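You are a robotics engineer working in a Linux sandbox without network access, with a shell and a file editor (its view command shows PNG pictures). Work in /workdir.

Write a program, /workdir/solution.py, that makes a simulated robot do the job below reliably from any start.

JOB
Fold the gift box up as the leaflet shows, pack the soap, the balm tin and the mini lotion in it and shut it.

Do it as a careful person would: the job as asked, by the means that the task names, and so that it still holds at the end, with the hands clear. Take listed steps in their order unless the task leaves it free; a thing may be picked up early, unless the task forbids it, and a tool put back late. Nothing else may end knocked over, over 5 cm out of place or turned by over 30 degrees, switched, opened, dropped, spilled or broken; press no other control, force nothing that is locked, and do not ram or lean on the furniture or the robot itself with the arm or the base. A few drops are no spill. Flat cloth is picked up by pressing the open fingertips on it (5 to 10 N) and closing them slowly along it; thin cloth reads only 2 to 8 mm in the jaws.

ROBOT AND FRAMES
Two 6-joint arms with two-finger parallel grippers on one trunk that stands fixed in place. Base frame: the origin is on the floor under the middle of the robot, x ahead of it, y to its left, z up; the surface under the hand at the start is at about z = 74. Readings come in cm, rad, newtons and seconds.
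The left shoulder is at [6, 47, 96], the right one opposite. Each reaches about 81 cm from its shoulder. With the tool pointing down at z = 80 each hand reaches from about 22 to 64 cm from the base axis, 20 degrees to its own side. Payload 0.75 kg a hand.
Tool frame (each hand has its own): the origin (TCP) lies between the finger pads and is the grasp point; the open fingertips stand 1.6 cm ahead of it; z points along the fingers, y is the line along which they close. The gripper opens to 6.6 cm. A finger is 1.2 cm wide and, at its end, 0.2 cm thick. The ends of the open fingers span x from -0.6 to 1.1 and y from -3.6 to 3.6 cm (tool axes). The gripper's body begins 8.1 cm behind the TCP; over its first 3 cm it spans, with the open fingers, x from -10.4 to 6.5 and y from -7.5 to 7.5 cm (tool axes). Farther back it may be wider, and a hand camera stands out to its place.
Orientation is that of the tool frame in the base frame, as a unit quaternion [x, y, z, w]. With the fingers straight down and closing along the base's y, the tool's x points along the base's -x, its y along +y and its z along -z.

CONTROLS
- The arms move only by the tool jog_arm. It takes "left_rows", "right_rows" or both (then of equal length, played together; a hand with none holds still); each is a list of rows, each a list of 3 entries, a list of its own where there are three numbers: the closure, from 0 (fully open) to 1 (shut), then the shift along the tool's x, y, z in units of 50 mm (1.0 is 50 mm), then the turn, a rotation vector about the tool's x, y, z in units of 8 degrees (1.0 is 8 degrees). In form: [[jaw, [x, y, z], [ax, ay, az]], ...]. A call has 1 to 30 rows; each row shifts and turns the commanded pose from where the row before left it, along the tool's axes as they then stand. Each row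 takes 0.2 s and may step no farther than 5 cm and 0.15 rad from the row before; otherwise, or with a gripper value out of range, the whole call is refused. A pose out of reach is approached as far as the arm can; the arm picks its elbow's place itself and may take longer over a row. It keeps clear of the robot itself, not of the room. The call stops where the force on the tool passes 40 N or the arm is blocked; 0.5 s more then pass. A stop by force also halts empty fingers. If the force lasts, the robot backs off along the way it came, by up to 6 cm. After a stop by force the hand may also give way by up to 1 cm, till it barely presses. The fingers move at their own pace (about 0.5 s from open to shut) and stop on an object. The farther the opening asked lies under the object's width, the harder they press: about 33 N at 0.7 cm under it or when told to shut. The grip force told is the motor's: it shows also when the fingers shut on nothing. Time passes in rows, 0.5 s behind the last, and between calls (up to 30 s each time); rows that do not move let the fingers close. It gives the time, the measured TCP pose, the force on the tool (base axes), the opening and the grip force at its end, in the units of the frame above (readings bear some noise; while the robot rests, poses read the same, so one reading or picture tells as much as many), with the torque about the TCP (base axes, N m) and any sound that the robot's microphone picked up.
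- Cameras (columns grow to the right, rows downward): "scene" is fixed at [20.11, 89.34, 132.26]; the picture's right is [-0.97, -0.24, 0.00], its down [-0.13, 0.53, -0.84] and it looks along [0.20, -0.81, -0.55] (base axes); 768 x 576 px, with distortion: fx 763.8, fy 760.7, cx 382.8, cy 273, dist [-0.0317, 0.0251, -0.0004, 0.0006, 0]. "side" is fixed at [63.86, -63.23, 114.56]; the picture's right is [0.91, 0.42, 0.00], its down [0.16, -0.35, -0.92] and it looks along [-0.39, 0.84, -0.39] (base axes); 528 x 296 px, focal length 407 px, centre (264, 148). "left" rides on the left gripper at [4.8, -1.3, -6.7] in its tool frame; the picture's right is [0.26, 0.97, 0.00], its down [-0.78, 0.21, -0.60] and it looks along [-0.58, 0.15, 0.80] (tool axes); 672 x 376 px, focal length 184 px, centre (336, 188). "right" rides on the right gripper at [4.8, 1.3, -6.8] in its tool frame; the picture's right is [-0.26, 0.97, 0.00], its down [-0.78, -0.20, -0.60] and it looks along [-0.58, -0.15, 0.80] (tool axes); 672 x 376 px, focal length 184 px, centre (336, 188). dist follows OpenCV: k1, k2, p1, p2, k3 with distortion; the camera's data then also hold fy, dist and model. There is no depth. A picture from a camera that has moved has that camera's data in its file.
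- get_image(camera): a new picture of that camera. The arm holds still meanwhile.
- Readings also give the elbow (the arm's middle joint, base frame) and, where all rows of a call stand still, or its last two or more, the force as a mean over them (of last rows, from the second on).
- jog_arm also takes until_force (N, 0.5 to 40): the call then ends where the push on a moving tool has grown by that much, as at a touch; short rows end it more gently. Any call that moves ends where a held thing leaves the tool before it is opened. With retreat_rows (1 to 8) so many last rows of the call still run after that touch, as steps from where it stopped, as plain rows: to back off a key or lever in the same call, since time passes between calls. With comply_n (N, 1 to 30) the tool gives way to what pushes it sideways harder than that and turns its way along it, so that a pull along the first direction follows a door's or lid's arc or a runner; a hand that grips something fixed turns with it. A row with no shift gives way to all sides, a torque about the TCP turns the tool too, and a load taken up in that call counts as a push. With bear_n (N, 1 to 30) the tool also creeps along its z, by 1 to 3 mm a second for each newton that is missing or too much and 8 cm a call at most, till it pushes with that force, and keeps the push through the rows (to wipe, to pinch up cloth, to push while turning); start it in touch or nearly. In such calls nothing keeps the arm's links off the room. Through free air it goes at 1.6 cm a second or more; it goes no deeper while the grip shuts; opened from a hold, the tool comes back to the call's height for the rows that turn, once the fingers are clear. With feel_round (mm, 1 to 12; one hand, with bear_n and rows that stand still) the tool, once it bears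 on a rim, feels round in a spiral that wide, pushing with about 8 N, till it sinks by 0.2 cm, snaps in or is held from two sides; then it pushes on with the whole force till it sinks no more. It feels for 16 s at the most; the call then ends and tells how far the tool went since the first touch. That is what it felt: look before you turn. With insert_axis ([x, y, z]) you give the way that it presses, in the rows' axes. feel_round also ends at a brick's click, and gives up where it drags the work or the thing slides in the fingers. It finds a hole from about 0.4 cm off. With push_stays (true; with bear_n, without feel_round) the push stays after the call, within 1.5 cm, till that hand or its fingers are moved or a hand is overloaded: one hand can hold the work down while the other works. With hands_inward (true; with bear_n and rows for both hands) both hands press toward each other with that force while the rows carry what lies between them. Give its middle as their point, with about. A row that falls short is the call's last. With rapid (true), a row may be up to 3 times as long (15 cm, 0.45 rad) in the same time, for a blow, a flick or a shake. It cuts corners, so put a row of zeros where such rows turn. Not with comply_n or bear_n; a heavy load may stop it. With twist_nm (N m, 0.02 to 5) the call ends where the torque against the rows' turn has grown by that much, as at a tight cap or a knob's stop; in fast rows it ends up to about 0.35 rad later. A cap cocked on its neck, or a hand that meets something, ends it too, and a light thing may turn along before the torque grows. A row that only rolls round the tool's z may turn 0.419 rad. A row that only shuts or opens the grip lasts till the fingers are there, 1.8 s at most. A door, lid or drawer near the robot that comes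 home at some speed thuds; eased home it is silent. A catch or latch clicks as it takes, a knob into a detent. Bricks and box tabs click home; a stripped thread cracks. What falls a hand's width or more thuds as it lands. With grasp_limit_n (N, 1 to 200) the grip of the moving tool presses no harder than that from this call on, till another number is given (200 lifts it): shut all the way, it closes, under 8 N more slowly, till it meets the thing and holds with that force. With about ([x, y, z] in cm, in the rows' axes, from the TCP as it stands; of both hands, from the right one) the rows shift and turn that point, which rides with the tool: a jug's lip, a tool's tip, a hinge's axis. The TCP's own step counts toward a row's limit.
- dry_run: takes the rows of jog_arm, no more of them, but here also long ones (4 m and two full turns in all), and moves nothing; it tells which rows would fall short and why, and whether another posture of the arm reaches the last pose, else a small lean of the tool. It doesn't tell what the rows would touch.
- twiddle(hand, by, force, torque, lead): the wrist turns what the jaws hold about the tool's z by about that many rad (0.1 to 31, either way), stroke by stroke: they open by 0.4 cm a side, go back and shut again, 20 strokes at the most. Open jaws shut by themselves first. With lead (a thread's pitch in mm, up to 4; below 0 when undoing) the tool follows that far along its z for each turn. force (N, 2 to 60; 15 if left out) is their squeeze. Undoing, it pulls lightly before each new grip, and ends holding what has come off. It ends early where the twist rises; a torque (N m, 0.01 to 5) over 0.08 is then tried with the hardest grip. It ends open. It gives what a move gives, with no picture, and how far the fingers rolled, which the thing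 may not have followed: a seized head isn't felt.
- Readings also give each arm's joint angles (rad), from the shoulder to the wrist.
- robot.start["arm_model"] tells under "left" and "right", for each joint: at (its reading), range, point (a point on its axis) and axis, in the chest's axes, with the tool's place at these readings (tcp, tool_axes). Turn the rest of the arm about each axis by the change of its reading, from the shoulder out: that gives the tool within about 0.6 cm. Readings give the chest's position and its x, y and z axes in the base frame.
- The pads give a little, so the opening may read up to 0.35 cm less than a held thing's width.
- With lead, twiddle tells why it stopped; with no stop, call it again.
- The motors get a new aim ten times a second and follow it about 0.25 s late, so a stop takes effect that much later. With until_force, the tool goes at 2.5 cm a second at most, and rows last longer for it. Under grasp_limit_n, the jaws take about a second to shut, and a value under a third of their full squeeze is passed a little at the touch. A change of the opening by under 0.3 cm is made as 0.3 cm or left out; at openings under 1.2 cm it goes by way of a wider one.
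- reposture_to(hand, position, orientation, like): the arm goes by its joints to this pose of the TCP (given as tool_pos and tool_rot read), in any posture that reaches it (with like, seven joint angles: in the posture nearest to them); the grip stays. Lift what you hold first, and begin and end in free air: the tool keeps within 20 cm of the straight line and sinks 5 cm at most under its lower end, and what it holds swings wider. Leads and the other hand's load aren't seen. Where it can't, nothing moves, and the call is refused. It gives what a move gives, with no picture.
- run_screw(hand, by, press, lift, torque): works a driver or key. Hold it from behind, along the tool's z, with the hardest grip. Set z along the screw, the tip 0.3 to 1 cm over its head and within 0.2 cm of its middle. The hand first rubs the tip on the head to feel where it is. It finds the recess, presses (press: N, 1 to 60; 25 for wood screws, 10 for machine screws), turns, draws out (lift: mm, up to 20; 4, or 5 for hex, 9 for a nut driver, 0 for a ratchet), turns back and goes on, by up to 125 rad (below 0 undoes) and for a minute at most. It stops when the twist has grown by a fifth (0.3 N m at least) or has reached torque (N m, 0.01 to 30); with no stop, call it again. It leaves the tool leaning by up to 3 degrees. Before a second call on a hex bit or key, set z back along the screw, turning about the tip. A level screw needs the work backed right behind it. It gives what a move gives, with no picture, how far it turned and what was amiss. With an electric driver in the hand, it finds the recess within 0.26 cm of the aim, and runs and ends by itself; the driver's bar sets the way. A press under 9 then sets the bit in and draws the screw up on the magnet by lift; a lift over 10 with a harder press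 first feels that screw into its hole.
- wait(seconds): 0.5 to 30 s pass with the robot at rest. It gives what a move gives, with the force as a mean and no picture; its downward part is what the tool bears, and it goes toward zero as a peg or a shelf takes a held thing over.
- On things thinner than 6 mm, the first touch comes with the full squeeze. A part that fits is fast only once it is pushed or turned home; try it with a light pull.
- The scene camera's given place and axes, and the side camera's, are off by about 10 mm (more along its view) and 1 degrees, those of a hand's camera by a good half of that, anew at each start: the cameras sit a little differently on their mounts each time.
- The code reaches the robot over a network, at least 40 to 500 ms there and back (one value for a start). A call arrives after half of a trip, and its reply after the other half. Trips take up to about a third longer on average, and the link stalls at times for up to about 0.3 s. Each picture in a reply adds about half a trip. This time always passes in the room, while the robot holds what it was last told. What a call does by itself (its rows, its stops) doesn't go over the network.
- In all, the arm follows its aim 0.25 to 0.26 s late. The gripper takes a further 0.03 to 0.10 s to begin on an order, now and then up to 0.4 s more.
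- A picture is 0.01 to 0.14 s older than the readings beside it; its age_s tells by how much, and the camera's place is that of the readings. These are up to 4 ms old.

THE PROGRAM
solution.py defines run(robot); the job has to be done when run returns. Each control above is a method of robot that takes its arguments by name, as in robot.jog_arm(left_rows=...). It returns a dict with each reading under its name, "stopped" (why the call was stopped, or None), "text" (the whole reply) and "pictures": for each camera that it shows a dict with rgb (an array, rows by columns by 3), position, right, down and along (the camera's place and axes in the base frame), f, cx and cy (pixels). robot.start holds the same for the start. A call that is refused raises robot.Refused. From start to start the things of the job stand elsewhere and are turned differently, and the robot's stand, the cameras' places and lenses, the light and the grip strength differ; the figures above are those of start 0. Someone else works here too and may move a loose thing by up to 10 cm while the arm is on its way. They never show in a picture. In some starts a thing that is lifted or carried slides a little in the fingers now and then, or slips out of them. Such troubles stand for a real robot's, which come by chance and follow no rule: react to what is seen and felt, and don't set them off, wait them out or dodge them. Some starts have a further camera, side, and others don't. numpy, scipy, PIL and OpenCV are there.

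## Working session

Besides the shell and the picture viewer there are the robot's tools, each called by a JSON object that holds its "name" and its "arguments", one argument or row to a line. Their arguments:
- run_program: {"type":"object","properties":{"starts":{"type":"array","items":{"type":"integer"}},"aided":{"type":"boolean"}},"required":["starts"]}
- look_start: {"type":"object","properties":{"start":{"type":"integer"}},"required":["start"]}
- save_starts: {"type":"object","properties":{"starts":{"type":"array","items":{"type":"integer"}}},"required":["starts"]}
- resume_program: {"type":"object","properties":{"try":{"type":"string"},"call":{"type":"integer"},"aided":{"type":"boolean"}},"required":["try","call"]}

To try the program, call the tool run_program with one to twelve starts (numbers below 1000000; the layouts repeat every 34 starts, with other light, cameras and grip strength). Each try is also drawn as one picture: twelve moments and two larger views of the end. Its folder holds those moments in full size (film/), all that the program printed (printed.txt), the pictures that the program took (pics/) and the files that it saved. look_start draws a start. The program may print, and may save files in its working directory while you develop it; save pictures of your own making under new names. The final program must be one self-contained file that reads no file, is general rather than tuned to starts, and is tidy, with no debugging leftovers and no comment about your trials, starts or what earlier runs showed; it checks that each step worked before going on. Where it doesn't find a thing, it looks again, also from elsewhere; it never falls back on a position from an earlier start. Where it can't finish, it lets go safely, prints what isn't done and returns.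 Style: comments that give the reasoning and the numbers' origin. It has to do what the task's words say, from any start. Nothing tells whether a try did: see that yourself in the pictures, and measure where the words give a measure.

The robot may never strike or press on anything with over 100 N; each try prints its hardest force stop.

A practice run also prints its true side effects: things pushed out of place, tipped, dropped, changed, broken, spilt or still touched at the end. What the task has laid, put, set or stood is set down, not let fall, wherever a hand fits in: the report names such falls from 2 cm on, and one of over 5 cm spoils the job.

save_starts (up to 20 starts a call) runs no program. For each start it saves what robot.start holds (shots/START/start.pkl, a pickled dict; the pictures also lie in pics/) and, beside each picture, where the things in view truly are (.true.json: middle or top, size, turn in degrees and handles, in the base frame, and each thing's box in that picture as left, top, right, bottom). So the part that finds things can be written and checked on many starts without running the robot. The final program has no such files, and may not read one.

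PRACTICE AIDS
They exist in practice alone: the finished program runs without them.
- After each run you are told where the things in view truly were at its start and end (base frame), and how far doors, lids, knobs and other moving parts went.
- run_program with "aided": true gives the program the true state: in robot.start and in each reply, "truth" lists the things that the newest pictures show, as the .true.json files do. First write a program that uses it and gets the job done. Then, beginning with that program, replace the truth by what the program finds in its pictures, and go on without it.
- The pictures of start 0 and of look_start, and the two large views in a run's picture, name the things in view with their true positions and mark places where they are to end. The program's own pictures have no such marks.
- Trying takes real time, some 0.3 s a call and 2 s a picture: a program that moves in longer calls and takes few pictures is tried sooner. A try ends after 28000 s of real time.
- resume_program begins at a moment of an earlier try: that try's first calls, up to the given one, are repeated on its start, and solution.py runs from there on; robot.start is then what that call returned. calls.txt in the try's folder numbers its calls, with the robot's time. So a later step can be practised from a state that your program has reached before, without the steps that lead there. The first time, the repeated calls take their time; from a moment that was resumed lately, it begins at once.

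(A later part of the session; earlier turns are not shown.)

```bash
cd /workdir && cat src/2_vision.py
```

```text
# -------------------------------------------------------------------------------------------- seeing the card

def camera(picture):
    """A picture with its camera's place p, its axes R, and the colour measures that tell card from the rest."""
    u, _, v = np.linalg.svd(np.column_stack([picture['right'], picture['down'], picture['along']]))
    r, g, b = np.moveaxis(picture['rgb'].astype(np.float32), -1, 0)
    # The card's redness is 0.3 or more in any light; table, board and cut edges stay under 0.15.
    return dict(picture, p=V(*picture['position']), R=u @ v, tone=np.dstack([r - g, (r - g) / (r + g + b + 12), g]))


def project(cam, points):
    d = (points - cam['p']) @ cam['R']
    z = np.maximum(d[..., 2], 0.3)
    x, y = d[..., 0] / z, d[..., 1] / z
    if 'dist' in cam:
        k1, k2, p1, p2, k3 = cam['dist']
        r = np.minimum(x * x + y * y, 1)
        g = 1 + k1 * r + k2 * r**2 + k3 * r**3
        x, y = x * g + 2 * p1 * x * y + p2 * (r + 2 * x * x), y * g + p1 * (r + 2 * y * y) + 2 * p2 * x * y
    return np.stack([cam['cx'] + cam['f'] * x, cam['cy'] + cam.get('fy', cam['f']) * y], -1)


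def top_view(cam, image, centre, span, step):
    """The image as seen from straight above on the level plane through centre, and each cell's place."""
    ticks = np.arange(-int(span / step), int(span / step) + 1) * step
    x, y = np.meshgrid(ticks, ticks)
    cells = centre + np.dstack([x, y, 0 * x])
    return cv2.remap(image, project(cam, cells).astype(np.float32), None, cv2.INTER_LINEAR), cells


def is_red(tone):
    return tone[..., 1] > 0.2


def is_backdrop(tone):
    """Neither card nor the robot, which is dark and may hide card."""
    return (tone[..., 1] < 0.12) & (tone[..., 2] > 45)


def is_table(tone):
    return (tone[..., 1] < -0.015) & (tone[..., 2] > 45)


def fill(mask, corners):
    cv2.fillConvexPoly(mask, cv2.convexHull((corners.clip(-8e3, 8e3) * 4).astype(np.int32)), 1, shift=2)


def silhouette(cam, poses):
    mask = np.zeros(cam['rgb'].shape[:2], np.uint8)
    for corners in slabs(poses):
        if ((corners - cam['p']) @ cam['R'][:, 2]).min() < 1:       # keep what lies before the lens
            corners = np.linspace(corners, np.roll(corners, -1, 0), 12).reshape(-1, 3)
            corners = corners[(corners - cam['p']) @ cam['R'][:, 2] > 1]
        if len(corners) > 2:
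            fill(mask, project(cam, corners))
    return mask


def unhidden(cam, poses, points):
    """Which points have no card before them; the last 0.4 cm are their own panel."""
    clear = np.ones(len(points), bool)
    for k, (R, t) in enumerate(poses.values()):
        eye = (cam['p'] - t) @ R
        rays = (points - cam['p']) @ R
        share = -eye[2] / (rays[:, 2] + 1e-9)
        before = (share > 0) & ((1 - share) * np.linalg.norm(rays, axis=1) > 0.4)
        clear &= ~(before & within(k, eye + rays * share[:, None]))
    return clear


def expected_edges(cam, poses, clearance):
    """The rim points that should show: as the border of the red, or as a brown cut edge with red on both sides.

    Gives their indices, places, pixels, the outward normals in the picture, and which are of the second kind.
    """
    Rs, shifts = (V(*part)[OWNER] for part in zip(*poses.values()))
    rim, along, outward = (np.einsum('nij,nj->ni', Rs, v) for v in (RIM, ALONG, OUTWARD))
    points = rim + shifts
    uv = project(cam, points)
    normal = (project(cam, points + 0.05 * along) - uv)[:, ::-1] * (1, -1)
    normal /= np.linalg.norm(normal, axis=1, keepdims=True) + 1e-9

    def across(shift):
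        return ((project(cam, points + shift) - uv) * normal).sum(1)

    normal *= np.sign(across(0.05 * outward))[:, None]
    face, to_eye = Rs[:, :, 2] * CARD / 2, cam['p'] - points
    half_width = across(face)
    mask = silhouette(cam, poses)
    size = np.array(mask.shape[::-1])

    def covered(pixels):
        at = np.rint(uv + normal * (np.abs(half_width) + abs(pixels))[:, None] * np.sign(pixels)).astype(int)
        return mask[tuple(at.clip(0, size - 1).T[::-1])] > 0

    in_view = (-to_eye @ cam['R'][:, 2] > 3) & (uv > 5).all(1) & (uv < size - 6).all(1)
    border = in_view & ~(covered(2.2) | covered(4) | covered(max(4, clearance)))
    line = (in_view & IS_CUT & ((outward * to_eye).sum(1) > 0) & (np.abs(half_width) > 0.45)
            & covered(3) & covered(-3) & unhidden(cam, poses, points))
    # At a cut edge the red ends with the face that is in sight, at a crease with the outer one.
    side = np.where(IS_CUT, np.sign((face * to_eye).sum(1)), np.sign(half_width)) * border
    i = np.flatnonzero(border | line)
    points = (points + face * side[:, None])[i]
    return i, points, project(cam, points), normal[i], line[i]


def across_edges(cam, uv, normal, steps):
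    """The picture's tone at these steps along each normal."""
    at = (uv[:, None] + steps[None, :, None] * normal[:, None]).astype(np.float32)
    return cv2.remap(cam['tone'], at, None, cv2.INTER_LINEAR, borderMode=cv2.BORDER_REPLICATE)


def find_edges(cam, uv, normal, line, reach):
    """Search the picture along each normal: how many pixels off the edge truly lies, and whether it was found."""
    steps = np.arange(-reach - 3, reach + 4.0)
    tone = across_edges(cam, uv, normal, steps)
    excess, red = tone[..., 0], tone[..., 1]
    step = (excess[:, 2:-4] - excess[:, 4:-2]) / 6 * (
        is_red(tone[:, :-6]) & is_backdrop(tone[:, 6:]) & (red[:, 5:-1] < 0.14))
    dip = (np.minimum(red[:, :-6], red[:, 6:]) - red[:, 3:-3]) / 0.07 * (is_red(tone[:, :-6]) & is_red(tone[:, 6:]))
    strength = np.where(line[:, None], dip, step) * np.exp(-0.5 * (steps[3:-3] / reach) ** 2)
    best, row = strength.argmax(1), np.arange(len(uv))[:, None]
    window = best[:, None] + np.arange(7)
    excess, red = excess[row, window], red[row, window]
    fall = np.maximum(excess[:, :-1] - excess[:, 1:], 0)
    depth = np.maximum(red[:, [0, 6]].min(1, keepdims=True) - red, 0)
    fine = np.where(line, depth @ np.arange(-3, 4) / (depth.sum(1) + 1e-6),
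                    fall @ np.arange(-2.5, 3) / (fall.sum(1) + 1e-6))
    return steps[best + 3] + fine, strength.max(1) > 1


def evidence(cam, poses):
    """How many of the expected edge points the picture bears out, and how many it belies with even red or table."""
    _, _, uv, normal, line = expected_edges(cam, poses, 3)
    if not len(uv):
        return 0, 0
    found, tone = find_edges(cam, uv, normal, line, 3)[1], across_edges(cam, uv, normal, np.arange(-3, 4.0))
    return found.sum(), (~found & (is_red(tone).all(1) | is_table(tone).all(1))).sum()


class World:
    """A Kalman estimate of all that the pictures tell, as one vector x with covariance P.

    Per arm: 6 joint offsets, a shift, and 6 errors of the camera's mount. Then the scene camera's 6 errors, the
    box (place, tilt, heading), the angles of the 14 creases, and 6 errors of the present picture alone.
    """
    AT = {'left': 0, 'right': 15, 'scene': 30}
    BOX, FOLD, OWN = 36, 42, 56
    NEAR, WIDE = (14, 9, 6, 4, 3, 2), (50, 36, 24, 16, 10, 6, 4, 3, 2)      # pixels searched, round by round

    def __init__(self, start):
        self.mount = {}
        for hand in SHOULDER:
            cam = camera(start['pictures'][hand])
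            p, R, _ = forward(hand, joints(hand, start))
            self.mount[hand] = (cam['p'] - p) @ R, R.T @ cam['R']
        self.forget()

    def forget(self):
        # Spreads as the task gives them: a hand is 2 to 6 degrees off, the scene camera 1 cm and 1 degree, a
        # hand's camera half of that.
        arm = np.r_[np.radians([1.5, 1.2, 1.5, 3.5, 2, 2.5]), 0.25, 0.25, 0.4, [0.45] * 3, [0.009] * 3]
        spread = np.r_[arm, arm, [1.2] * 3, [0.015] * 3, 3, 3, 0.02, 0.001, 0.001, 0.1, [0.1] * 14, [1] * 6]
        self.x, self.P = np.zeros(len(spread)), np.diag(spread**2)
        self.put((42, 10, TABLE), 0)        # the middle of the reach, where the search begins
        self.calibrating = True

    def box(self, x=None):
        """The box frame's origin and axes."""
        b = (self.x if x is None else x)[self.BOX:self.FOLD]
        return b[:3].copy(), turn((b[3], b[4], 0)) @ turn(EZ * b[5])

    @property
    def yaw(self):
        return math.degrees(self.x[self.BOX + 5])

    def poses(self, x):
        return fold_up(*self.box(x), x[self.FOLD:self.OWN])

    def angle(self, crease):
        return self.x[self.FOLD + CREASES.index(crease)]

    def doubt(self, first, spreads):
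        for i, spread in enumerate(spreads, first):
            self.P[i, :] = self.P[:, i] = 0
            self.P[i, i] = spread**2

    def folded(self, crease, angle, spread):
        self.x[self.FOLD + CREASES.index(crease)] = angle
        self.doubt(self.FOLD + CREASES.index(crease), [spread])

    def put(self, origin, yaw, tilt=0):
        self.x[self.BOX:self.FOLD] = *origin, *np.radians([tilt * cosd(yaw), tilt * sind(yaw), yaw])

    def moved(self, cm, degrees, held=False):
        """A box in a pinch may stand 3 mm and 2 degrees off what is meant; a free one lies flat."""
        if not held:
            self.put((*self.box()[0][:2], TABLE), self.yaw)
        self.doubt(self.BOX, (cm, cm, *((0.25, 0.03, 0.03) if held else (0.02, 0.001, 0.001)), math.radians(degrees)))

    def corrected(self, cam, x):
        """The camera where x puts it, and how its place and turn depend on x."""
        name = cam['name']
        i = self.AT[name]
        A = np.zeros((6, len(x)))
        A[:, self.OWN:] = np.eye(6)
        if name == 'scene':
            p, R = cam['told'][0] + x[i:i + 3], turn(x[i + 3:i + 6]) @ cam['told'][1]
            A[:, i:i + 6] = np.eye(6)
        else:
            tcp, tool, J = forward(name, cam['told'] + x[i:i + 6])
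            offset, axes = self.mount[name]
            lever = tool @ (offset + x[i + 9:i + 12])
            p, R = tcp + x[i + 6:i + 9] + lever, tool @ turn(x[i + 12:i + 15]) @ axes
            J[:3] += np.cross(J[3:].T, lever).T
            A[:, i:i + 6], A[:3, i + 6:i + 9], A[:3, i + 9:i + 12], A[3:, i + 12:i + 15] = J, np.eye(3), tool, tool
        return dict(cam, p=p + x[self.OWN:self.OWN + 3], R=turn(x[self.OWN + 3:]) @ R), A

    def view(self, name, reply):
        cam = camera(reply['pictures'][name])
        told = cam['p'], cam['R']
        if name != 'scene':         # a hand camera's place stands for the joint readings of that moment
            offset, axes = self.mount[name]
            tool = cam['R'] @ axes.T
            told = inverse(name, cam['p'] - tool @ offset, tool)
        self.x[self.OWN:] = 0
        return self.corrected(dict(cam, name=name, told=told), self.x)[0]

    def fit(self, cam, reaches=NEAR, rough=False):
        """Pull the model's edges onto the picture's. Nothing is changed unless they then agree."""
        self.x[self.OWN:] = 0
        self.doubt(self.OWN, np.repeat([0.07, 0.002], 3) * (0.3 if cam['name'] == 'scene' else 1))
        free = np.arange(0 if self.calibrating else self.BOX, len(self.x))
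        prior, x = np.linalg.inv(self.P[np.ix_(free, free)]), self.x.copy()
        for reach in reaches:
            cam, A = self.corrected(cam, x)
            poses = self.poses(x)
            i, points, uv, normal, line = expected_edges(cam, poses, 0.6 * reach)
            if len(i) < 20:
                return False
            off, found = find_edges(cam, uv, normal, line, reach)
            found &= ~line | (reach < 10)       # thin lines are too alike for a wide search
            if found.sum() < 20:
                return False
            i, points, uv, normal, off = (a[found] for a in (i, points, uv, normal, off))
            slope = np.stack([((project(cam, points + 0.01 * e) - uv) * normal).sum(1) / 0.01 for e in np.eye(3)], 1)
            J = -np.c_[slope, np.cross(points - cam['p'], slope)] @ A
            J[:, self.BOX:self.FOLD] = np.c_[slope, np.cross(points - self.box(x)[0], slope)]
            for k, crease in enumerate(CREASES):
                (R, t), (_, point, axis, _) = poses[crease], PANELS[crease]
                J[:, self.FOLD + k] = MOVES_WITH[i, k] * np.radians(np.cross(points - t - R @ point, slope) @ R @ axis)
            J, step, noise = J[:, free], np.zeros(len(free)), max(0.5, reach / 4)
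            for _ in range(5):                  # least squares, with outliers weighted down
                weight = 1 / (1 + ((off - J @ step) / (1.5 * noise)) ** 2) / (2 * noise) ** 2
                H = J.T @ (J * weight[:, None]) + prior
                step = np.linalg.solve(H, J.T @ (weight * off) - prior @ (x - self.x)[free])
            x[free] += step
        agree = np.abs(off - J @ step) < 1
        borne_out, belied = evidence(self.corrected(cam, x)[0], self.poses(x))
        least_share, most_belied = (0.45, 0.7) if rough else (0.6, 0.35)
        if agree.sum() < 40 or agree.mean() < least_share or belied > most_belied * borne_out:
            return False
        self.x = x
        self.P[np.ix_(free, free)] = np.linalg.inv(H)
        return True

    def misfit(self, cam, x):
        """A point for each edge point that is belied, and for each 0.5 square cm of red or table out of place.

        Those borne out count for less, since one edge of the picture may bear out several of the model.
        """
        poses, tone = self.poses(x), cam['tone']
        wrong = np.where(silhouette(cam, poses), is_table(tone), is_red(tone) & (tone[..., 0] > 12)).sum()
        borne_out, belied = evidence(cam, poses)
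        return belied - 0.3 * borne_out + wrong * (norm(self.box()[0] - cam['p']) / cam['f']) ** 2 / 0.5

    def sweep(self, cams, crease, angles):
        """Set a crease whose angle is unknown to the one that explains the pictures best."""
        k, x = self.FOLD + CREASES.index(crease), self.x.copy()
        costs = [sum(self.misfit(cam, x) for cam in cams) + 0.05 * abs(x[k] - self.x[k]) for x[k] in angles]
        self.folded(crease, angles[int(np.argmin(costs))], 4)

    def explain(self, cams, doubts, wide):
        """Fit the model to all pictures, with the doubtful creases looked for over their spans.

        Rough rounds come first: a crease is judged well only once the box itself is in place.
        """
        x, P = self.x.copy(), self.P.copy()
        for rough, sought in ((True, {}), (True, doubts), (False, doubts)):
            self.P, fitted = P.copy(), False
            for crease, (low, high) in sought.items():
                self.sweep(cams, crease, np.arange(low, high + 1, 4.0))
            for cam in cams:
                fitted |= self.fit(cam, self.WIDE[1:] if wide and not fitted else self.NEAR, rough)
            wide &= not fitted
        if not fitted:
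            self.x, self.P = x, P
        return fitted

    def find_box(self, cam, span, swing):
        """Slide and turn the card's outline over the red on the table, this far from where it is thought to be."""
        step, middle = 0.5, V(*self.box()[0][:2], TABLE + CARD)
        tone, cells = top_view(cam, cam['tone'], middle, span + 30, step)
        votes = is_red(tone).astype(np.float32) - is_backdrop(tone)
        x, best = self.x.copy(), (0.4, None, None)      # 0.4: the least share of the outline that has to show
        for yaw in self.yaw + np.arange(-swing, swing, 3):
            x[self.BOX + 5] = math.radians(yaw)
            shape = np.zeros((161, 161), np.uint8)
            for corners in slabs(self.poses(x)):
                rays = corners - cam['p']
                shadow = cam['p'] + rays * (middle[2] - cam['p'][2]) / rays[:, 2:]
                fill(shape, (shadow - middle)[:, :2] / step + 80)
            kernel = (2.0 * shape - cv2.dilate(shape, np.ones((7, 7)))) / shape.sum()
            score = cv2.filter2D(votes, -1, kernel, borderType=cv2.BORDER_CONSTANT)
            score[np.abs(cells - middle).max(-1) > span] = 0
            if score.max() > best[0]:
                best = score.max(), cells.reshape(-1, 3)[score.argmax()], yaw
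        if best[1] is not None:
            self.put(*best[1:])
            self.moved(3, 6)
        return best[1] is not None


# ------------------------------------------------------------------------------------------- seeing the goods
# Per thing: length, width and height, and a drawing of its top as layers (from, to, width, colour) along its
# length. A layer without width is a disc.

GOODS = {
    'soap': ((7.5, 4.8, 2.2), [(-3.65, 3.65, 4.6, (178, 142, 150)), (-2.75, 2.75, 3.35, (207, 199, 175))]),
    'tin': ((4.9, 4.9, 2.0), [(0, 2.35, 0, (150, 152, 135)), (0, 1.87, 0, (58, 86, 65))]),
    'lotion': ((10.1, 3.8, 2.2), [(-4.95, 3, 3.6, (195, 120, 62)), (3, 5, 3.4, (214, 202, 177)),
                                  (-3.85, 2.3, 2.7, (216, 206, 182)), (-0.8, 0, 1.4, (217, 168, 120))])}
SYMMETRY = {'lotion': 360, 'tin': 1, 'soap': 180}       # degrees after which the top looks the same


def tints(rgb):
    """Brightness and two hues as logarithms, so that light and colour cast only add a constant."""
    r, g, b = np.moveaxis(np.log(rgb.astype(np.float32) + 12), -1, 0)
    return np.dstack([(r + g + b) / 3, 2 * (r - g), 2 * (b - g)])


def drawing(name, yaw, step):
    """The top's tints, slightly blurred as a camera shows them, and weights that cover the top alone."""
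    size, layers = GOODS[name]
    n = int(0.56 * size[0] / step)
    x, y = np.meshgrid(*[np.arange(-3 * n - 1, 3 * n + 2) * step / 3] * 2)
    u, v = x * cosd(yaw) + y * sind(yaw), y * cosd(yaw) - x * sind(yaw)
    rgba = np.zeros((*x.shape, 4), np.float32)
    for a, b, width, colour in layers:
        rgba[(u > a) & (u < b) & (abs(v) < width / 2) if width else np.hypot(u, v) < b] = (*colour, 1)
    rgba = cv2.resize(rgba, (2 * n + 1, 2 * n + 1), interpolation=cv2.INTER_AREA)
    soft, top = cv2.GaussianBlur(rgba, (0, 0), 0.14 / step), (rgba[..., 3] > 0.6).astype(np.float32)
    return tints(soft[..., :3] / np.maximum(soft[..., 3:], 0.01)), top / top.sum()


def match(cam, name, centre, span, step, yaws):
    """The best correlation of the drawing with the picture, less tolls for the wrong hue and for what is hidden.

    Gives the score, the place and the yaw. What is nearly black is a finger, or lies outside the picture.
    """
    blur = 0.08 * cam['f'] / norm(centre - cam['p'])        # the drawings leave out print finer than 2 mm
    rgb, cells = top_view(cam, cv2.GaussianBlur(cam['rgb'], (0, 0), blur), centre, span + 6, step)
    shown = cv2.erode((rgb.max(2) > 42).astype(np.float32), np.ones((2 * int(0.3 / step) + 1,) * 2))
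    seen, best = np.moveaxis(tints(rgb), -1, 0) * shown, (-9, centre, 0)
    for yaw in yaws:
        drawn, weights = drawing(name, yaw, step)
        drawn = np.moveaxis(drawn, -1, 0)
        share = np.maximum(cv2.filter2D(shown, -1, weights), 0.01)

        def mean(image, pattern=1):
            return cv2.filter2D(image, -1, weights * pattern) / share

        level, due = V(*map(mean, seen)), V(*(mean(shown, tint) for tint in drawn))
        contrast = np.maximum(mean((seen**2).sum(0)) - (level**2).sum(0), 0)
        own = np.maximum(mean(shown, (drawn**2).sum(0)) - (due**2).sum(0), 1e-3)
        shared = sum(map(mean, seen, drawn)) - (level * due).sum(0)
        score = shared / np.sqrt(own * (contrast + 0.05 * own)) - 0.4 * ((level - due)[1:] ** 2).sum(0)
        score -= 0.5 * (1 - share)
        score[(np.abs(cells - centre).max(-1) > span) | (share < 0.6)] = -9
        if score.max() > best[0]:
            best = score.max(), cells.reshape(-1, 3)[score.argmax()], yaw
    return best


def find_good(cam, name, around, span, least=0.55):
    """The point under a thing's middle and its heading, if it lies within span of a point at that height; else None.

    A top in full view scores about 0.8, one in the hand's shadow 0.5 or more, anything else under 0.5.
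    """
    height = EZ * GOODS[name][0][2]
    _, top, yaw = match(cam, name, around + height, span, 0.3, range(0, SYMMETRY[name], 10))
    score, top, yaw = match(cam, name, top, 0.6, 0.1, yaw + np.arange(-7.5, 8, 1.5))
    return (top - height, yaw) if score > least else None


def find_lying(cam, name, around, span):
    """The same for a thing that may lie on the board, the table or the box's floor: the colour round it tells."""
    found = (find_good(cam, name, V(*around[:2], BOARD), span) or find_good(cam, name, V(*around[:2], TABLE), span))
    if found:
        (length, width, _), (under, yaw) = GOODS[name][0], found
        tone, cells = top_view(cam, cam['tone'], V(*under[:2], TABLE), 8, 0.25)
        gap = (np.abs((cells - under) @ rz(yaw))[..., :2] - (length / 2, width / 2)).max(-1)
        tone = tone[(gap > 0.5) & (gap < 2)]
        red, table, other = is_red(tone).sum(), is_table(tone).sum(), is_backdrop(tone).sum()
        z = TABLE + CARD if red > other else TABLE if table > 0.55 * other else BOARD
        found = find_good(cam, name, V(*under[:2], z), 2) or found
    return found


# A thing that has slipped out of the hand may lie on any face, or aslant. It is then known by its colours alone.
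BACKDROPS = V((112, 131, 111), (150, 50, 42), (170, 145, 105))      # table, card and board in the drawings' light
ROUNDNESS = {'soap': (12, 12), 'tin': (2, 12), 'lotion': (6, 5)}    # of outline and edge: 2 is round, more is square


def votes(cam, name, poses, points):
    """What a picture says of each point: 1 for the thing's hues, -2 for others, 0 if card or the robot hides it."""
    backdrops, own = tints(BACKDROPS[None])[0], tints(V(*(layer[3] for layer in GOODS[name][1]))[None])[0]
    seen, table = tints(cv2.GaussianBlur(cam['rgb'], (0, 0), 0.7)), is_table(cam['tone'])
    if table.sum() > 2000:      # the table's known colour takes out the light and the colour cast
        seen += backdrops[0] - np.median(seen[table], 0)
    near, other = (np.min([np.linalg.norm((seen - tint)[..., 1:], axis=2) for tint in palette], 0)
                   for palette in (own, backdrops))
    vote = np.clip((np.minimum(other, 0.4) - near) / 0.1, -2, 1).astype(np.float32)
    vote[(seen[..., 0] < backdrops[0, 0] - 0.6) & ~is_red(cam['tone']) & ~table] = 0
    said = cv2.remap(vote, project(cam, points).astype(np.float32), None, cv2.INTER_LINEAR)
    return said * unhidden(cam, poses, points.reshape(-1, 3)).reshape(said.shape)


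def skin(name):
    """A thing as a rounded block, in small facets: their middles, and their normals times their areas."""
    half, (plan, edge) = V(*GOODS[name][0]) / 2, ROUNDNESS[name]
    ticks = np.linspace(-1, 1, 7)
    points = V(*(p for p in itertools.product(ticks, ticks, ticks[::2]) if np.abs(p).max() == 1))
    size = np.linalg.norm(np.c_[np.linalg.norm(points[:, :2], plan, axis=1), points[:, 2]], edge, axis=1)
    hull = ConvexHull(points / size[:, None] * half)
    a, b, c = hull.points[hull.simplices.T]
    return (a + b + c) / 3, hull.equations[:, :3] * np.linalg.norm(np.cross(b - a, c - a), axis=1)[:, None] / 2


def find_body(cams, name, poses, around, span, level=False, least=0.2):
    """The middle and the axes (length, width, height) of the thing whose outlines take in most votes, or None.

    The best of many random poses are varied ever more finely. If level, it lies flat at around's height.
    """
    (facets, normals), (length, _, height), step = skin(name), GOODS[name][0], 0.25
    ticks = np.arange(-span - length / 2, span + length / 2, step)
    heights = around[2] + np.arange(-0.5, 2.8, step) if level else TABLE + np.arange(-0.5, 11, step)
    cells = np.stack(np.meshgrid(around[0] + ticks, around[1] + ticks, heights, indexing='ij'), -1)
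    said = np.stack([votes(cam, name, poses, cells.reshape(len(ticks), -1, 3)) for cam in cams], -1)
    said = said.reshape(*cells.shape[:3], -1)
    said[[0, -1]] = said[:, [0, -1]] = said[:, :, [0, -1]] = -2
    said[cells[..., 0] > 58] = -2           # the leaflet's white is too like the labels' cream
    sights, rng = V(*(unit(cam['p'] - around) for cam in cams)), np.random.default_rng(0)
    shift, spin = (V(1, 1, 0), EZ) if level else np.ones((2, 3))
    likely = np.maximum(uniform_filter(said.mean(-1), 6), 0).ravel() ** 4 + 1e-12
    middles = cells.reshape(-1, 3)[rng.choice(len(likely), 4000, p=likely / likely.sum())]
    middles = middles * shift + (around + EZ * height / 2) * (1 - shift)
    axes = Rotation.from_rotvec(rng.normal(0, 1.5, middles.shape) * spin)
    for spread in 0.8 ** np.arange(14):
        Rs = axes.as_matrix()
        at = np.rint((middles[:, None] + facets @ Rs.swapaxes(1, 2) - cells[0, 0, 0]) / step).astype(int)
        areas = np.maximum(normals @ (sights @ Rs).swapaxes(1, 2), 0)
        scores = (said[tuple(np.moveaxis(at.clip(0, np.subtract(cells.shape[:3], 1)), -1, 0))] * areas).sum((1, 2))
        best = np.argsort(-scores)[:100]
        middle, R, share = middles[best[0]], Rs[best[0]], scores[best[0]] / areas[best[0]].sum()
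        kin = np.repeat(best, 12)
        noise = rng.normal(0, spread, (2, len(kin), 3)) * (np.arange(len(kin)) % 12 > 0)[:, None]
        middles, axes = middles[kin] + 0.7 * shift * noise[0], Rotation.from_rotvec(0.3 * spin * noise[1]) * axes[kin]
    return (middle, R, share) if share > least else None
```

```bash
cd /workdir && cat src/3_moving.py; cat dev/x_drop.py; cat dev/debug.py; cat dev/pk
```

```text
# ------------------------------------------------------------------------------------------------ moving

class Arm:
    """Turns true poses and wished-for forces into rows for jog_arm.

    The joints are springs with friction. Each is commanded beyond its goal: by its sag, by its friction in the
    direction it last moved, by what it missed at its last rest in free air, and by the twist that makes the force.
    """
    FRICTION = V(0.0028, 0.013, 0.007, 0.0045, 0.003, 0.0055)       # rad, from the lag of the joint readings
    STIFFNESS = V(88, 250, 220, 50, 80, 15)                         # N m per rad, from their lag under load
    SHOULDER_END = 1.21                                             # rad, just short of the second joint's range

    def __init__(self, hand, reply, world):
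        self.hand, self.world = hand, world
        self.tip, self.missed = TIP, np.zeros(6)
        self.read(reply)
        self.opening = min(self.width, OPEN)
        self.restart(self.q + self.sag(self.q))

    def read(self, reply):
        self.q, self.width = joints(self.hand, reply), reply[self.hand + '_gripper_width']

    def restart(self, command):
        """Drop what is queued and go on from where the arm is, with this as the robot's present command."""
        self.rows, self.play, self.force = [], np.zeros(6), np.zeros(3)
        self.meant, self.command, self.sent = self.q, command, command

    def sag(self, q):
        """Gravity's share of the lag; at the shoulder it grows as the upper arm leans out."""
        return self.missed + V(0, -0.0062 - 0.028 * math.sin(q[1] + ELBOW_SKEW), -0.0065, 0, -0.003, 0)

    def errors(self):
        i = World.AT[self.hand]
        return self.world.x[i:i + 6], self.world.x[i + 6:i + 9]

    def pose(self, q):
        """The TCP's true place and orientation at these joint readings."""
        offsets, shift = self.errors()
        p, R, _ = forward(self.hand, q + offsets)
        return p + shift, R

    def solve(self, point, R, tip=TIP):
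        offsets, shift = self.errors()
        q = inverse(self.hand, point - R @ tip - shift, R)
        if q is None:
            raise Bumped(f'the {self.hand} hand falls short')
        return q - offsets

    def reaches(self, point, R):
        """With room to spare to the ends of the joints' ranges, and with the wrist not straight."""
        try:
            q = self.solve(point, R)
        except Bumped:
            return False
        return q[1] < 1.18 and q[2] < 2.85 and 0.3 < q[4] < 2.05 and abs(q[[3, 5]]).max() < 2.8

    def aim(self, q):
        """Queue the rows to the joints q, each with the command that it leaves."""
        self.play = np.clip(self.play + (q - self.meant) / 0.002, -1, 1)
        _, R, J = forward(self.hand, q)
        free = q + self.sag(q) + self.FRICTION * self.play
        twist = J.T @ np.r_[self.force, np.cross(R @ self.tip, self.force)] / 100 / self.STIFFNESS
        if twist[1] > 0:        # far out, the arm presses only as hard as the shoulder's range allows
            twist *= np.clip((self.SHOULDER_END - free[1]) / twist[1], 0, 1)
        for n in itertools.count(1):
            commands = np.linspace(self.command, free + twist, n + 1)
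            poses = [forward(self.hand, command) for command in commands]
            steps = V(*[((p1 - p0) @ R0, Rotation.from_matrix(R0.T @ R1).as_rotvec())
                        for (p0, R0, _), (p1, R1, _) in zip(poses, poses[1:])])
            if (np.linalg.norm(steps, axis=2) < (4.9, 0.148)).all():        # a row's limits are 5 cm and 0.15 rad
                break
        self.meant, self.command = q, commands[-1]
        self.rows += [([self.closure(), (shift / 5).tolist(), (np.degrees(w) / 8).tolist()], command)
                      for (shift, w), command in zip(steps, commands[1:])]

    def closure(self):
        return float(np.clip(1 - self.opening / OPEN, 0, 1))

    def take(self, n):
        """The next n rows off the queue, filled up with rows that stand still."""
        rows = []
        for row, self.sent in self.rows[:n]:
            rows.append(row)
        del self.rows[:n]
        return rows + (n - len(rows)) * [[self.closure(), [0, 0, 0], [0, 0, 0]]]

    def line(self, point, R, tip, force, opening=None, n=None, step=2.5):
        """Straight to the point, with the orientation, the force and the opening blended along the way."""
        p, R0 = self.pose(self.meant)
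        start, force0, opening0, self.tip = p + R0 @ tip, self.force, self.opening, tip
        w = Rotation.from_matrix(R0.T @ R).as_rotvec()
        n = n or max(1, math.ceil(max(norm(point - start) / step, norm(w) / 0.13, norm(force - force0) / 5)))
        for u in np.arange(1, n + 1) / n:
            self.force = force0 + (force - force0) * u
            self.opening = opening0 if opening is None else opening0 + (opening - opening0) * u
            self.aim(self.solve(start + (point - start) * u, R0 @ turn(w * u), tip))

    def travel(self, point, R, tip=TIP, opening=None, pace=1):
        """By the joints, so that the wrist never winds up, but not sinking under the straight line."""
        q0, q1 = self.meant, self.solve(point, R, tip)
        p, R0 = self.pose(q0)
        start, self.tip, self.force = p + R0 @ tip, tip, np.zeros(3)
        self.opening = self.opening if opening is None else opening
        n = int(max(norm(point - start) / 4, abs(q1 - q0).max() / 0.14) / pace) + 1
        for u in np.arange(1, n + 1) / n:
            q = q0 + (q1 - q0) * u
            p, R = self.pose(q)
            sunk = (start + (point - start) * u - p - R @ tip)[2]
            q[1] -= max(sunk, 0) / norm((p - SHOULDER[self.hand])[:2])
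            self.aim(q)

    def settle(self):
        """At rest in free air, what is left of the error is taken off all later commands."""
        if norm(self.pose(self.q)[0] - self.pose(self.meant)[0]) > 2.2:     # more than sag and friction explain
            raise Bumped(f'the {self.hand} hand is held up')
        self.missed += (self.meant - self.q) * np.where(abs(self.play) > 0.9, 1, 0.5)


class Hands:
    """Both arms and the cameras. Points, orientations and forces are in the box frame (origin, axes B)."""

    def __init__(self, robot):
        self.robot, self.world = robot, World(robot.start)
        self.left, self.right = self.arms = [Arm(hand, robot.start, self.world) for hand in SHOULDER]
        self.origin, self.B = self.world.box()
        self.pinching = None        # the arm that has the box by a wall
        self.doubts = {}            # the creases being worked, each with the range that it may stand in
        self.clicks = 0             # of tabs going home, as heard so far
        self.last_known = {}        # per thing, where it was last seen or held

    def base(self, point):
        return self.origin + self.B @ point

    def local(self, point):
        return (point - self.origin) @ self.B

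    def at(self, arm, tip=None, measured=False):
        """Where a point of the tool is meant to be once the queued rows have run, or where it is now."""
        p, R = arm.pose(arm.q if measured else arm.meant)
        return self.local(p + R @ (arm.tip if tip is None else tip))

    def attitude(self, arm):
        return self.B.T @ arm.pose(arm.meant)[1]

    def to(self, arm, point=None, R=None, tip=None, force=(0, 0, 0), **how):
        """Queue a straight move; what is left out stays as it is, but for the force."""
        tip = arm.tip if tip is None else tip
        arm.line(self.base(self.at(arm, tip) if point is None else point),
                 self.B @ (self.attitude(arm) if R is None else R), tip, self.B @ force, **how)

    def go(self, settle=False, **options):
        """Play the queued rows of both arms together."""
        moving = [arm for arm in self.arms if arm.rows]
        while any(arm.rows for arm in moving):
            n = min(30, max(len(arm.rows) for arm in moving))
            reply = self.robot.jog_arm(**{arm.hand + '_rows': arm.take(n) for arm in moving}, **options)
            self.clicks += reply['text'].count('click')
            for arm in self.arms:
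                arm.read(reply)
                if reply['stopped']:        # the robot then takes the measured poses of both arms as its commands
                    arm.restart(arm.q)
            if reply['stopped'] or 'out of reach' in reply['text']:
                raise Bumped(reply['stopped'] or 'out of reach')
        for arm in moving * settle:
            arm.settle()

    def up(self, arm, z=9):
        """Queue a lift to the height z, drawing in if need be. A push is eased off first, or it drags the card."""
        if arm.force.any():
            self.to(arm, tip=TIP)
            self.to(arm, self.at(arm) + EZ * 0.4, n=2)
        point, R = self.at(arm, TIP), self.B @ self.attitude(arm)
        if point[2] < z:
            point[2] = z
            wrist = self.base(point) - R @ (TIP + HAND * EZ) - SHOULDER[arm.hand]
            spare = math.sqrt(59**2 - wrist[2]**2) - norm(wrist[:2])        # the arm is 60.6 long up to the wrist
            self.to(arm, point + min(spare, 0) * unit(wrist * (1, 1, 0)) @ self.B, tip=TIP)

    def over(self, arm, point, R, tip=TIP, opening=None, z=9):
        """Go to a point from above, by way of the height z; the last 1.5 cm with the error just measured."""
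        self.up(arm, z)
        x, y, _ = self.at(arm, TIP)
        if arm is self.left and x * point[0] < -9 and min(y, point[1]) < 4:
            arm.travel(self.base((0, 6, z)), self.B @ R, tip, opening)      # round the right hand
        arm.travel(self.base((*point[:2], max(z, point[2] + 1.5))), self.B @ R, tip, opening)
        for above in (1.5, 0):
            self.to(arm, point + EZ * above)
            self.go(settle=True)

    def hold(self, arm, x, y, R, force):
        """Press the card on the table with the shut fingers, unless they do so already."""
        if not arm.force.any() or norm(self.at(arm)[:2] - (x, y)) > 1.5:
            self.over(arm, (x, y, 1.1), R, lowest_tip(R), 0)
            self.to(arm, (x, y, CARD), force=-EZ * force)
            self.go()

    def release(self, arm, opening=2.6, z=9, back=5):
        """Queue: open the fingers a little and draw them out along their own length."""
        self.to(arm, opening=max(opening, arm.opening), n=3)
        self.to(arm, self.at(arm) - back * self.attitude(arm)[:, 2])
        self.up(arm, z)
        if arm is self.pinching:
            self.pinching = None
            self.world.moved(1, 3)
            self.origin, self.B = self.world.box()

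    def park(self, arm, z=12):
        """Up and aside, out of the other hand's way and the scene camera's view of the box."""
        self.up(arm, z)
        arm.travel(V(32, 40 if arm is self.left else -22, 98), DOWN)
        self.go(settle=True)

    def let_go(self):
        """After a mishap the hands open and leave: the higher one first, while the other keeps the card down."""
        for arm in self.arms:
            arm.restart(arm.sent)
        for arm in sorted(self.arms, key=lambda arm: -self.at(arm, TIP)[2]):
            z = 20 if arm is self.left else 12
            for _ in range(3):
                try:
                    self.to(arm, opening=min(arm.width + 1.5, OPEN), n=3)
                    self.go(grasp_limit_n=200)
                    self.release(arm, z=z, back=5 * (self.at(arm)[2] < z))
                    self.go()
                    arm.missed = np.zeros(6)
                    arm.restart(arm.q + arm.sag(arm.q))     # in free air, the readings tell the command
                    break
                except Bumped:
                    arm.restart(arm.sent)

    # ---------------------------------------------------------------------------------------------- looking

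    def picture(self, name):
        return self.world.view(name, self.robot.get_image(camera=name))

    def overlook(self, x=0):
        """The left hand high over the box, from where it sees all of it."""
        self.up(self.left, 22)
        self.left.travel(self.origin + rz(self.world.yaw) @ V(x, 12, 25), rz(self.world.yaw) @ lean(0, 22), TIP, OPEN)
        self.go(settle=True)

    def look(self, cm=0.5, degrees=2):
        """Fit the model to new pictures, given how far the box may have moved.

        If nothing fits, the box may have been moved by someone: the hands clear the view and it is searched for.
        """
        world, holding = self.world, self.pinching or any(arm.force.any() for arm in self.arms)
        for aside in (None, 0, -8, 6):
            if aside is not None:
                self.let_go()
                self.park(self.right)
                self.overlook(aside)
            cams = [self.picture('scene'), self.picture('left')]
            world.moved(cm, degrees, held=self.pinching is not None)
            wide = aside is not None and any(world.find_box(cam, 15, 45) for cam in cams) or cm > 1
            if world.explain(cams, self.doubts, wide):
                self.origin, self.B = world.box()
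                if holding and aside is not None:
                    raise Bumped('the hands had to let go')
                return
        raise Stuck('the box is not to be seen')

    # Fingertip places, leans and headings that spread over the postures used later, clear of all that is on the table.
    SURVEY = {
        'left': [(40, 20, 90, 0, 0, 180), (44, 16, 82, 10, 25, 270), (32, 14, 84, -7, 36, 270),
                 (34, 20, 81, 0, 30, 180), (38, 30, 84, 0, 20, 90), (48, 18, 84, -15, -10, 20),
                 (42, 32, 82, 15, -10, 90), (48, 24, 82, -20, 0, 180)],
        'right': [(36, 0, 90, 0, -15, 180), (40, 8, 82, -25, -30, 200), (38, 10, 82, -15, -42, 270),
                  (42, 6, 86, -5, -40, 270), (30, 4, 81, 12, -25, 270), (36, 6, 84, -15, -25, 100),
                  (40, 4, 84, -30, -10, 180), (32, 8, 82, 0, -35, 180)]}

    def calibrate(self, arm):
        """Look at the flat blank from each survey pose, and tell whether most of the pictures fitted."""
        good = 0
        for x, y, z, lean_x, lean_y, heading in self.SURVEY[arm.hand]:
            arm.travel(V(x, y, z), lean(lean_x, lean_y, rz(heading) @ EX), TIP, OPEN)
            self.go(settle=True)
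            good += self.world.fit(self.picture(arm.hand), World.WIDE[0 if good < 3 else 3:])
        self.park(arm)
        return good >= 6

    def survey(self):
        """Find the blank and learn the errors of arms and cameras; anew if it hasn't lain still meanwhile."""
        world = self.world
        self.park(self.right)
        self.park(self.left)
        for first in ('scene', 'scene', 'left', 'scene'):
            world.forget()
            cam = self.picture(first)
            if not (world.find_box(cam, 35, 180) and world.fit(cam, World.WIDE[1:])):
                continue
            self.origin, self.B = world.box()
            if all(self.calibrate(arm) for arm in self.arms) and world.fit(self.picture('scene')):
                world.calibrating = False
                self.origin, self.B = world.box()
                return
        raise Stuck('the blank is not to be seen')



# each good slips at the given shares of the left hand's carry, one after the other
SLIPS = dict(soap=[0.45], tin=[0.62], lotion=[0.6])
_lt0 = Job.lift_to; _pg1 = Job.pack_good
def _lt(s, arm, point, R):
    todo = SLIPS.get(D['name'] + ('_r' if arm is s.right else ''))
    if not todo or s.inside(s.base(s.at(arm))): return _lt0(s, arm, point, R)
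    h = 6.9 if arm is s.left else 5
    s.up(arm, h); a = s.at(arm); b = s.local(V(*point[:2], TABLE + h)); u = todo.pop(0)
    R0 = s.attitude(arm); Rm = R0 @ turn(Rotation.from_matrix(R0.T @ s.B.T @ R).as_rotvec() * u)
    s.to(arm, a + (b - a) * u, Rm, step=2); s.to(arm, a + (b - a) * (u + 0.1), opening=OPEN, n=1); s.to(arm, n=2)
    s.go(); t = D['T'][D['name']]; log('DROP', D['name'], u, _f(s.at(arm)))
    raise Bumped('imitated')
def _pgd(s, name): D['name'] = name; return _pg1(s, name)
Job.lift_to, Job.pack_good = _lt, _pgd
_rk0 = Job.rake
def _rk(s, name, m, axes):
    log('RAKE', name, _f(s.local(m))); _rk0(s, name, m, axes)
Job.rake = _rk


# ================================================================ development only
import sys, pickle, base64
np.set_printoptions(precision=2, suppress=True, linewidth=200)
_log = open('log.txt', 'w')
def log(*a): print(*a, file=_log, flush=True)
RESUME = None
D = dict(calls=0, T={}, t0=None, step=0, text='', t=0)
def _short(n): return 'gw' if n == 'far_wing' else ''.join(w[0] for w in n.split('_'))
_f = lambda v, d=1: ','.join(f'{x:.{d}f}' for x in v)
class Spy:
    def __init__(s, r): s.r, s.start, s.Refused = r, r.start, r.Refused; s.note(r.start)
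    def note(s, r):
        D['t'] = r.get('t', D['t'])
        for t in D['T'].values(): t['old'] = 1
        for t in r.get('truth') or []:
            D['T'][t['name'].replace('gift box ', '').replace('right', 'far').replace('left', 'near').replace('lid wing', 'wing').replace('tuck ', '').replace('lid flap', 'flap').replace('balm ', '').replace('mini ', '').replace(' ', '_')] = dict(t)
    def __getattr__(s, n):
        def call(**k):
            r = getattr(s.r, n)(**k); D['calls'] += 1; s.note(r); D['last'] = r if n != 'get_image' else D.get('last')
            D['text'] += ' '.join(l for l in r['text'].split('\n') if l and not l.startswith(('t:', 't ', 'left_', 'right_', 'chest', 'left joints', 'right joints', 'stops so'))) if n != 'get_image' else ''
            return r
        return call
def _truth(j):
    T = D['T']
    if 'gift_box' not in T: return ''
    b = T['gift_box']; e = V(*b['centre'][:2], b['yaw']) - V(*j.origin[:2], j.world.yaw)
    if D['t0'] is not None: e -= D['t0']
    return _f(e) + (f" T{b['tilt']}" if b['tilt'] else '') + ' ' + ' '.join(f"{_short(n)}={t['now']:.0f}" + '?' * t.get('old', 0) for n, t in sorted(T.items()) if 'now' in t and abs(t['now']) > 2.5)
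def _who():
    f = sys._getframe(2); names = []
    while f and len(names) < 2:
        if f.f_code.co_name not in ('act', '<lambda>', '_go', '_look', '_repeat', 'repeat', 'fold'): names.append(f.f_code.co_name)
        f = f.f_back
    return '<'.join(names)
_go0, _look0, _repeat0, _fit0, _find0, _pg0 = Hands.go, Hands.look, Folder.repeat, World.fit, find_good, Job.pack_good
def _go(s, settle=False, **k):
    arms = [a for a in s.arms if a.rows]; who = _who(); goal = {a: a.meant for a in arms}; err = ''
    try: return _go0(s, settle, **k)
    except Bumped as e: err = f' BUMPED {e}'; raise
    finally:
        if arms and (err or D['text'] or settle and max(norm(a.pose(a.q)[0] - a.pose(goal[a])[0]) for a in arms) > 1.3 or not who.startswith(('over<', 'park', 'overlook', 'calibrate'))):
            out = f"#{D['calls']} {who}"
            for a in arms:
                now = s.at(a, measured=True); p, R = a.pose(goal[a])
                out += f" {a.hand[0]} {_f(now)} e {_f(now - (p + R @ a.tip - s.origin) @ s.B)} F {_f(V(*D['last'][a.hand + '_contact_force']) @ s.B, 0)}" + (f" w{a.width:.2f}" if a.width < 6.4 else '')
            log(out, '|', _truth(s), D['text'][:300], err)
        D['text'] = ''
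def _fit(w, cam, *a):
    ok = _fit0(w, cam, *a); D['fits'] = D.get('fits', '') + (cam['name'][0].upper() if ok else cam['name'][0] + '!'); return ok
_ex0 = World.explain
def _explain(w, cams, doubts, wide):
    pickle.dump(dict(x=w.x, P=w.P, mount=w.mount, doubts=doubts, wide=wide, T=D['T'], t0=D['t0'], cams=[{k: v for k, v in c.items() if k != 'tone'} for c in cams]), open(f"ex{D['calls']}.pkl", 'wb'))
    return _ex0(w, cams, doubts, wide)
World.explain = _explain
def _look(s, *a, **k):
    D['fits'] = ''
    try: _look0(s, *a, **k)
    finally:
        W = s.world; T = D['T']; bad = [f"{_short(n)}{W.angle(n) - T[n]['now']:+.0f}" for n in CREASES if n in T and not T[n].get('old') and abs(W.angle(n) - T[n]['now']) > 4]
        log(f"#{D['calls']} LOOK {D['fits']} at {_f((*s.origin[:2], W.yaw))}", ' '.join(f'{_short(n)}={W.angle(n):.0f}' for n in (s.doubts or CREASES) if s.doubts or abs(W.angle(n)) > 2.5), 'OFF ' + ' '.join(bad) if bad else '', '|', _truth(s))
def _findgood(cam, name, around, span, *a):
    r = _find0(cam, name, around, span, *a); t = D['T'].get(name)
    if span < 2 or span > 2 and r is not None: log(f"#{D['calls']} FIND {name} {cam['name']} span {span} z {around[2]:.1f}", 'none' if r is None else f'{_f(r[0])} yaw {r[1]:.0f}', f"| {_f(V(*t['centre']) - V(*(D['t0'][:2] if D['t0'] is not None else (0, 0)), 0))} yaw {t['yaw']} T{t.get('tilt')}{'?' * t.get('old', 0)}" if t else '')
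    return r
def _save(j, tag, more=None):
    W = j.world
    pickle.dump(dict(x=W.x, P=W.P, mount=W.mount, cal=W.calibrating, arms=[{k: v for k, v in a.__dict__.items() if k != 'world'} for a in j.arms], origin=j.origin, B=j.B,
                     pinch=j.pinching and j.pinching.hand, attrs={k: v for k, v in j.__dict__.items() if k not in ('robot', 'world', 'left', 'right', 'arms', 'pinching')}, D={k: v for k, v in D.items() if k != 'last'}, more=more), open(f"{tag}{D['calls']}.pkl", 'wb'))
def _repeat(s, what, tries, done, act):
    def act2(): _save(s, 'w'); log(f"-- #{D['calls']} t={D['t']:.0f} try: {what}"); return act()
    return _repeat0(s, what, tries, done, act2)
def _pg(s, name):
    if D.get('skip') and name != D['skip']: return
    D['skip'] = name; _save(s, 'w'); D['skip'] = None; log(f"-- #{D['calls']} t={D['t']:.0f} pack {name}"); return _pg0(s, name)
_fb0 = find_body
def find_body(cams, name, poses, around, span, level=False, least=0.2):
    r = _fb0(cams, name, poses, around, span, level, -9); t = D['T'].get(name)
    if t:
        pickle.dump(dict(cams=[{k: v for k, v in c.items() if k != 'tone'} for c in cams], T=t, t0=D['t0'], name=name, around=around, poses=poses, span=span, level=level), open(f"b{D['calls']}.pkl", 'wb'))
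        log(f"#{D['calls']} BODY {name} n{len(cams)} sc {r[2]:.2f} {_f(r[0])} T{np.degrees(np.arccos(min(1, abs(r[1][2, 2])))):.0f} | {_f(V(*t['centre']) - V(*D['t0'][:2], 0))} T{t['tilt']}{'?' * t.get('old', 0)}")
    return r if r[2] > least else None
_pic0 = Hands.picture
def _pic(s, name):
    cam = _pic0(s, name)
    if s.STEPS[D['step']] == 'pack': pickle.dump(dict(cam={k: v for k, v in cam.items() if k != 'tone'}, T={n: D['T'].get(n) for n in GOODS}, t0=D['t0']), open(f"g{D['calls']}.pkl", 'wb'))
    return cam
Hands.picture = _pic
Hands.go, Hands.look, Folder.repeat, World.fit, find_good, Job.pack_good = _go, _look, _repeat, _fit, _findgood, _pg
STOP = None
def run(robot):
    import traceback
    if RESUME:
        S = pickle.loads(base64.b64decode(RESUME)); D.update(S['D']); robot = Spy(robot)
        job = Job.__new__(Job); W = job.world = World.__new__(World); W.x, W.P, W.mount, W.calibrating = S['x'], S['P'], S['mount'], S['cal']
        job.robot, job.origin, job.B = robot, S['origin'], S['B']; job.left, job.right = job.arms = [Arm.__new__(Arm), Arm.__new__(Arm)]
        for a, d in zip(job.arms, S['arms']): a.__dict__.update(d, world=W)
        job.clicks = 0; job.last_known = {}; job.__dict__.update(S['attrs']); job.pinching = S['pinch'] and getattr(job, S['pinch'])
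    else:
        robot = Spy(robot); job = Job(robot)
    for k, step in list(enumerate(job.STEPS))[D['step']:]:
        if step == STOP: break
        D['step'] = k; _save(job, 'w'); log(f"== #{D['calls']} t={D['t']:.0f} {step}")
        try:
            getattr(job, step)()
            if step == 'survey':
                x = job.world.x
                if 'gift_box' in D['T']: D['t0'] = V(*D['T']['gift_box']['centre'][:2], 0) - V(*job.origin[:2], 0)
                log('cal', D['fits'], np.degrees(x[:6]).round(1), np.degrees(x[15:21]).round(1), D['t0'], _f((*job.origin[:2], job.world.yaw)))
        except (Stuck, Bumped, robot.Refused) as trouble:
            log('STOPPED', step, repr(trouble), [f'{f.name}:{f.lineno}' for f in traceback.extract_tb(trouble.__traceback__)][-4:]); job.let_go(); print('stopped at', step, trouble); return
    log('FINISHED', f"t={D['t']:.0f}", _truth(job)); print('finished')
#!/bin/bash
cd /workdir; grep -hE "DROP|RAKE|BODY|STOP|FINI|BUMP|^-- |set_down.* w[0-9.]+ " ${1:-$(dev/L)}/log.txt | grep -v "set_down.*,9\.[0-9] e\|set_down.*,10\.[0-9] e" | sed -E 's/ e [-0-9.,]+ F.*BUMPED/ BUMPED/; s/(set_down<carry . [-0-9.,]+) .*/\1/' | cut -c1-130
```

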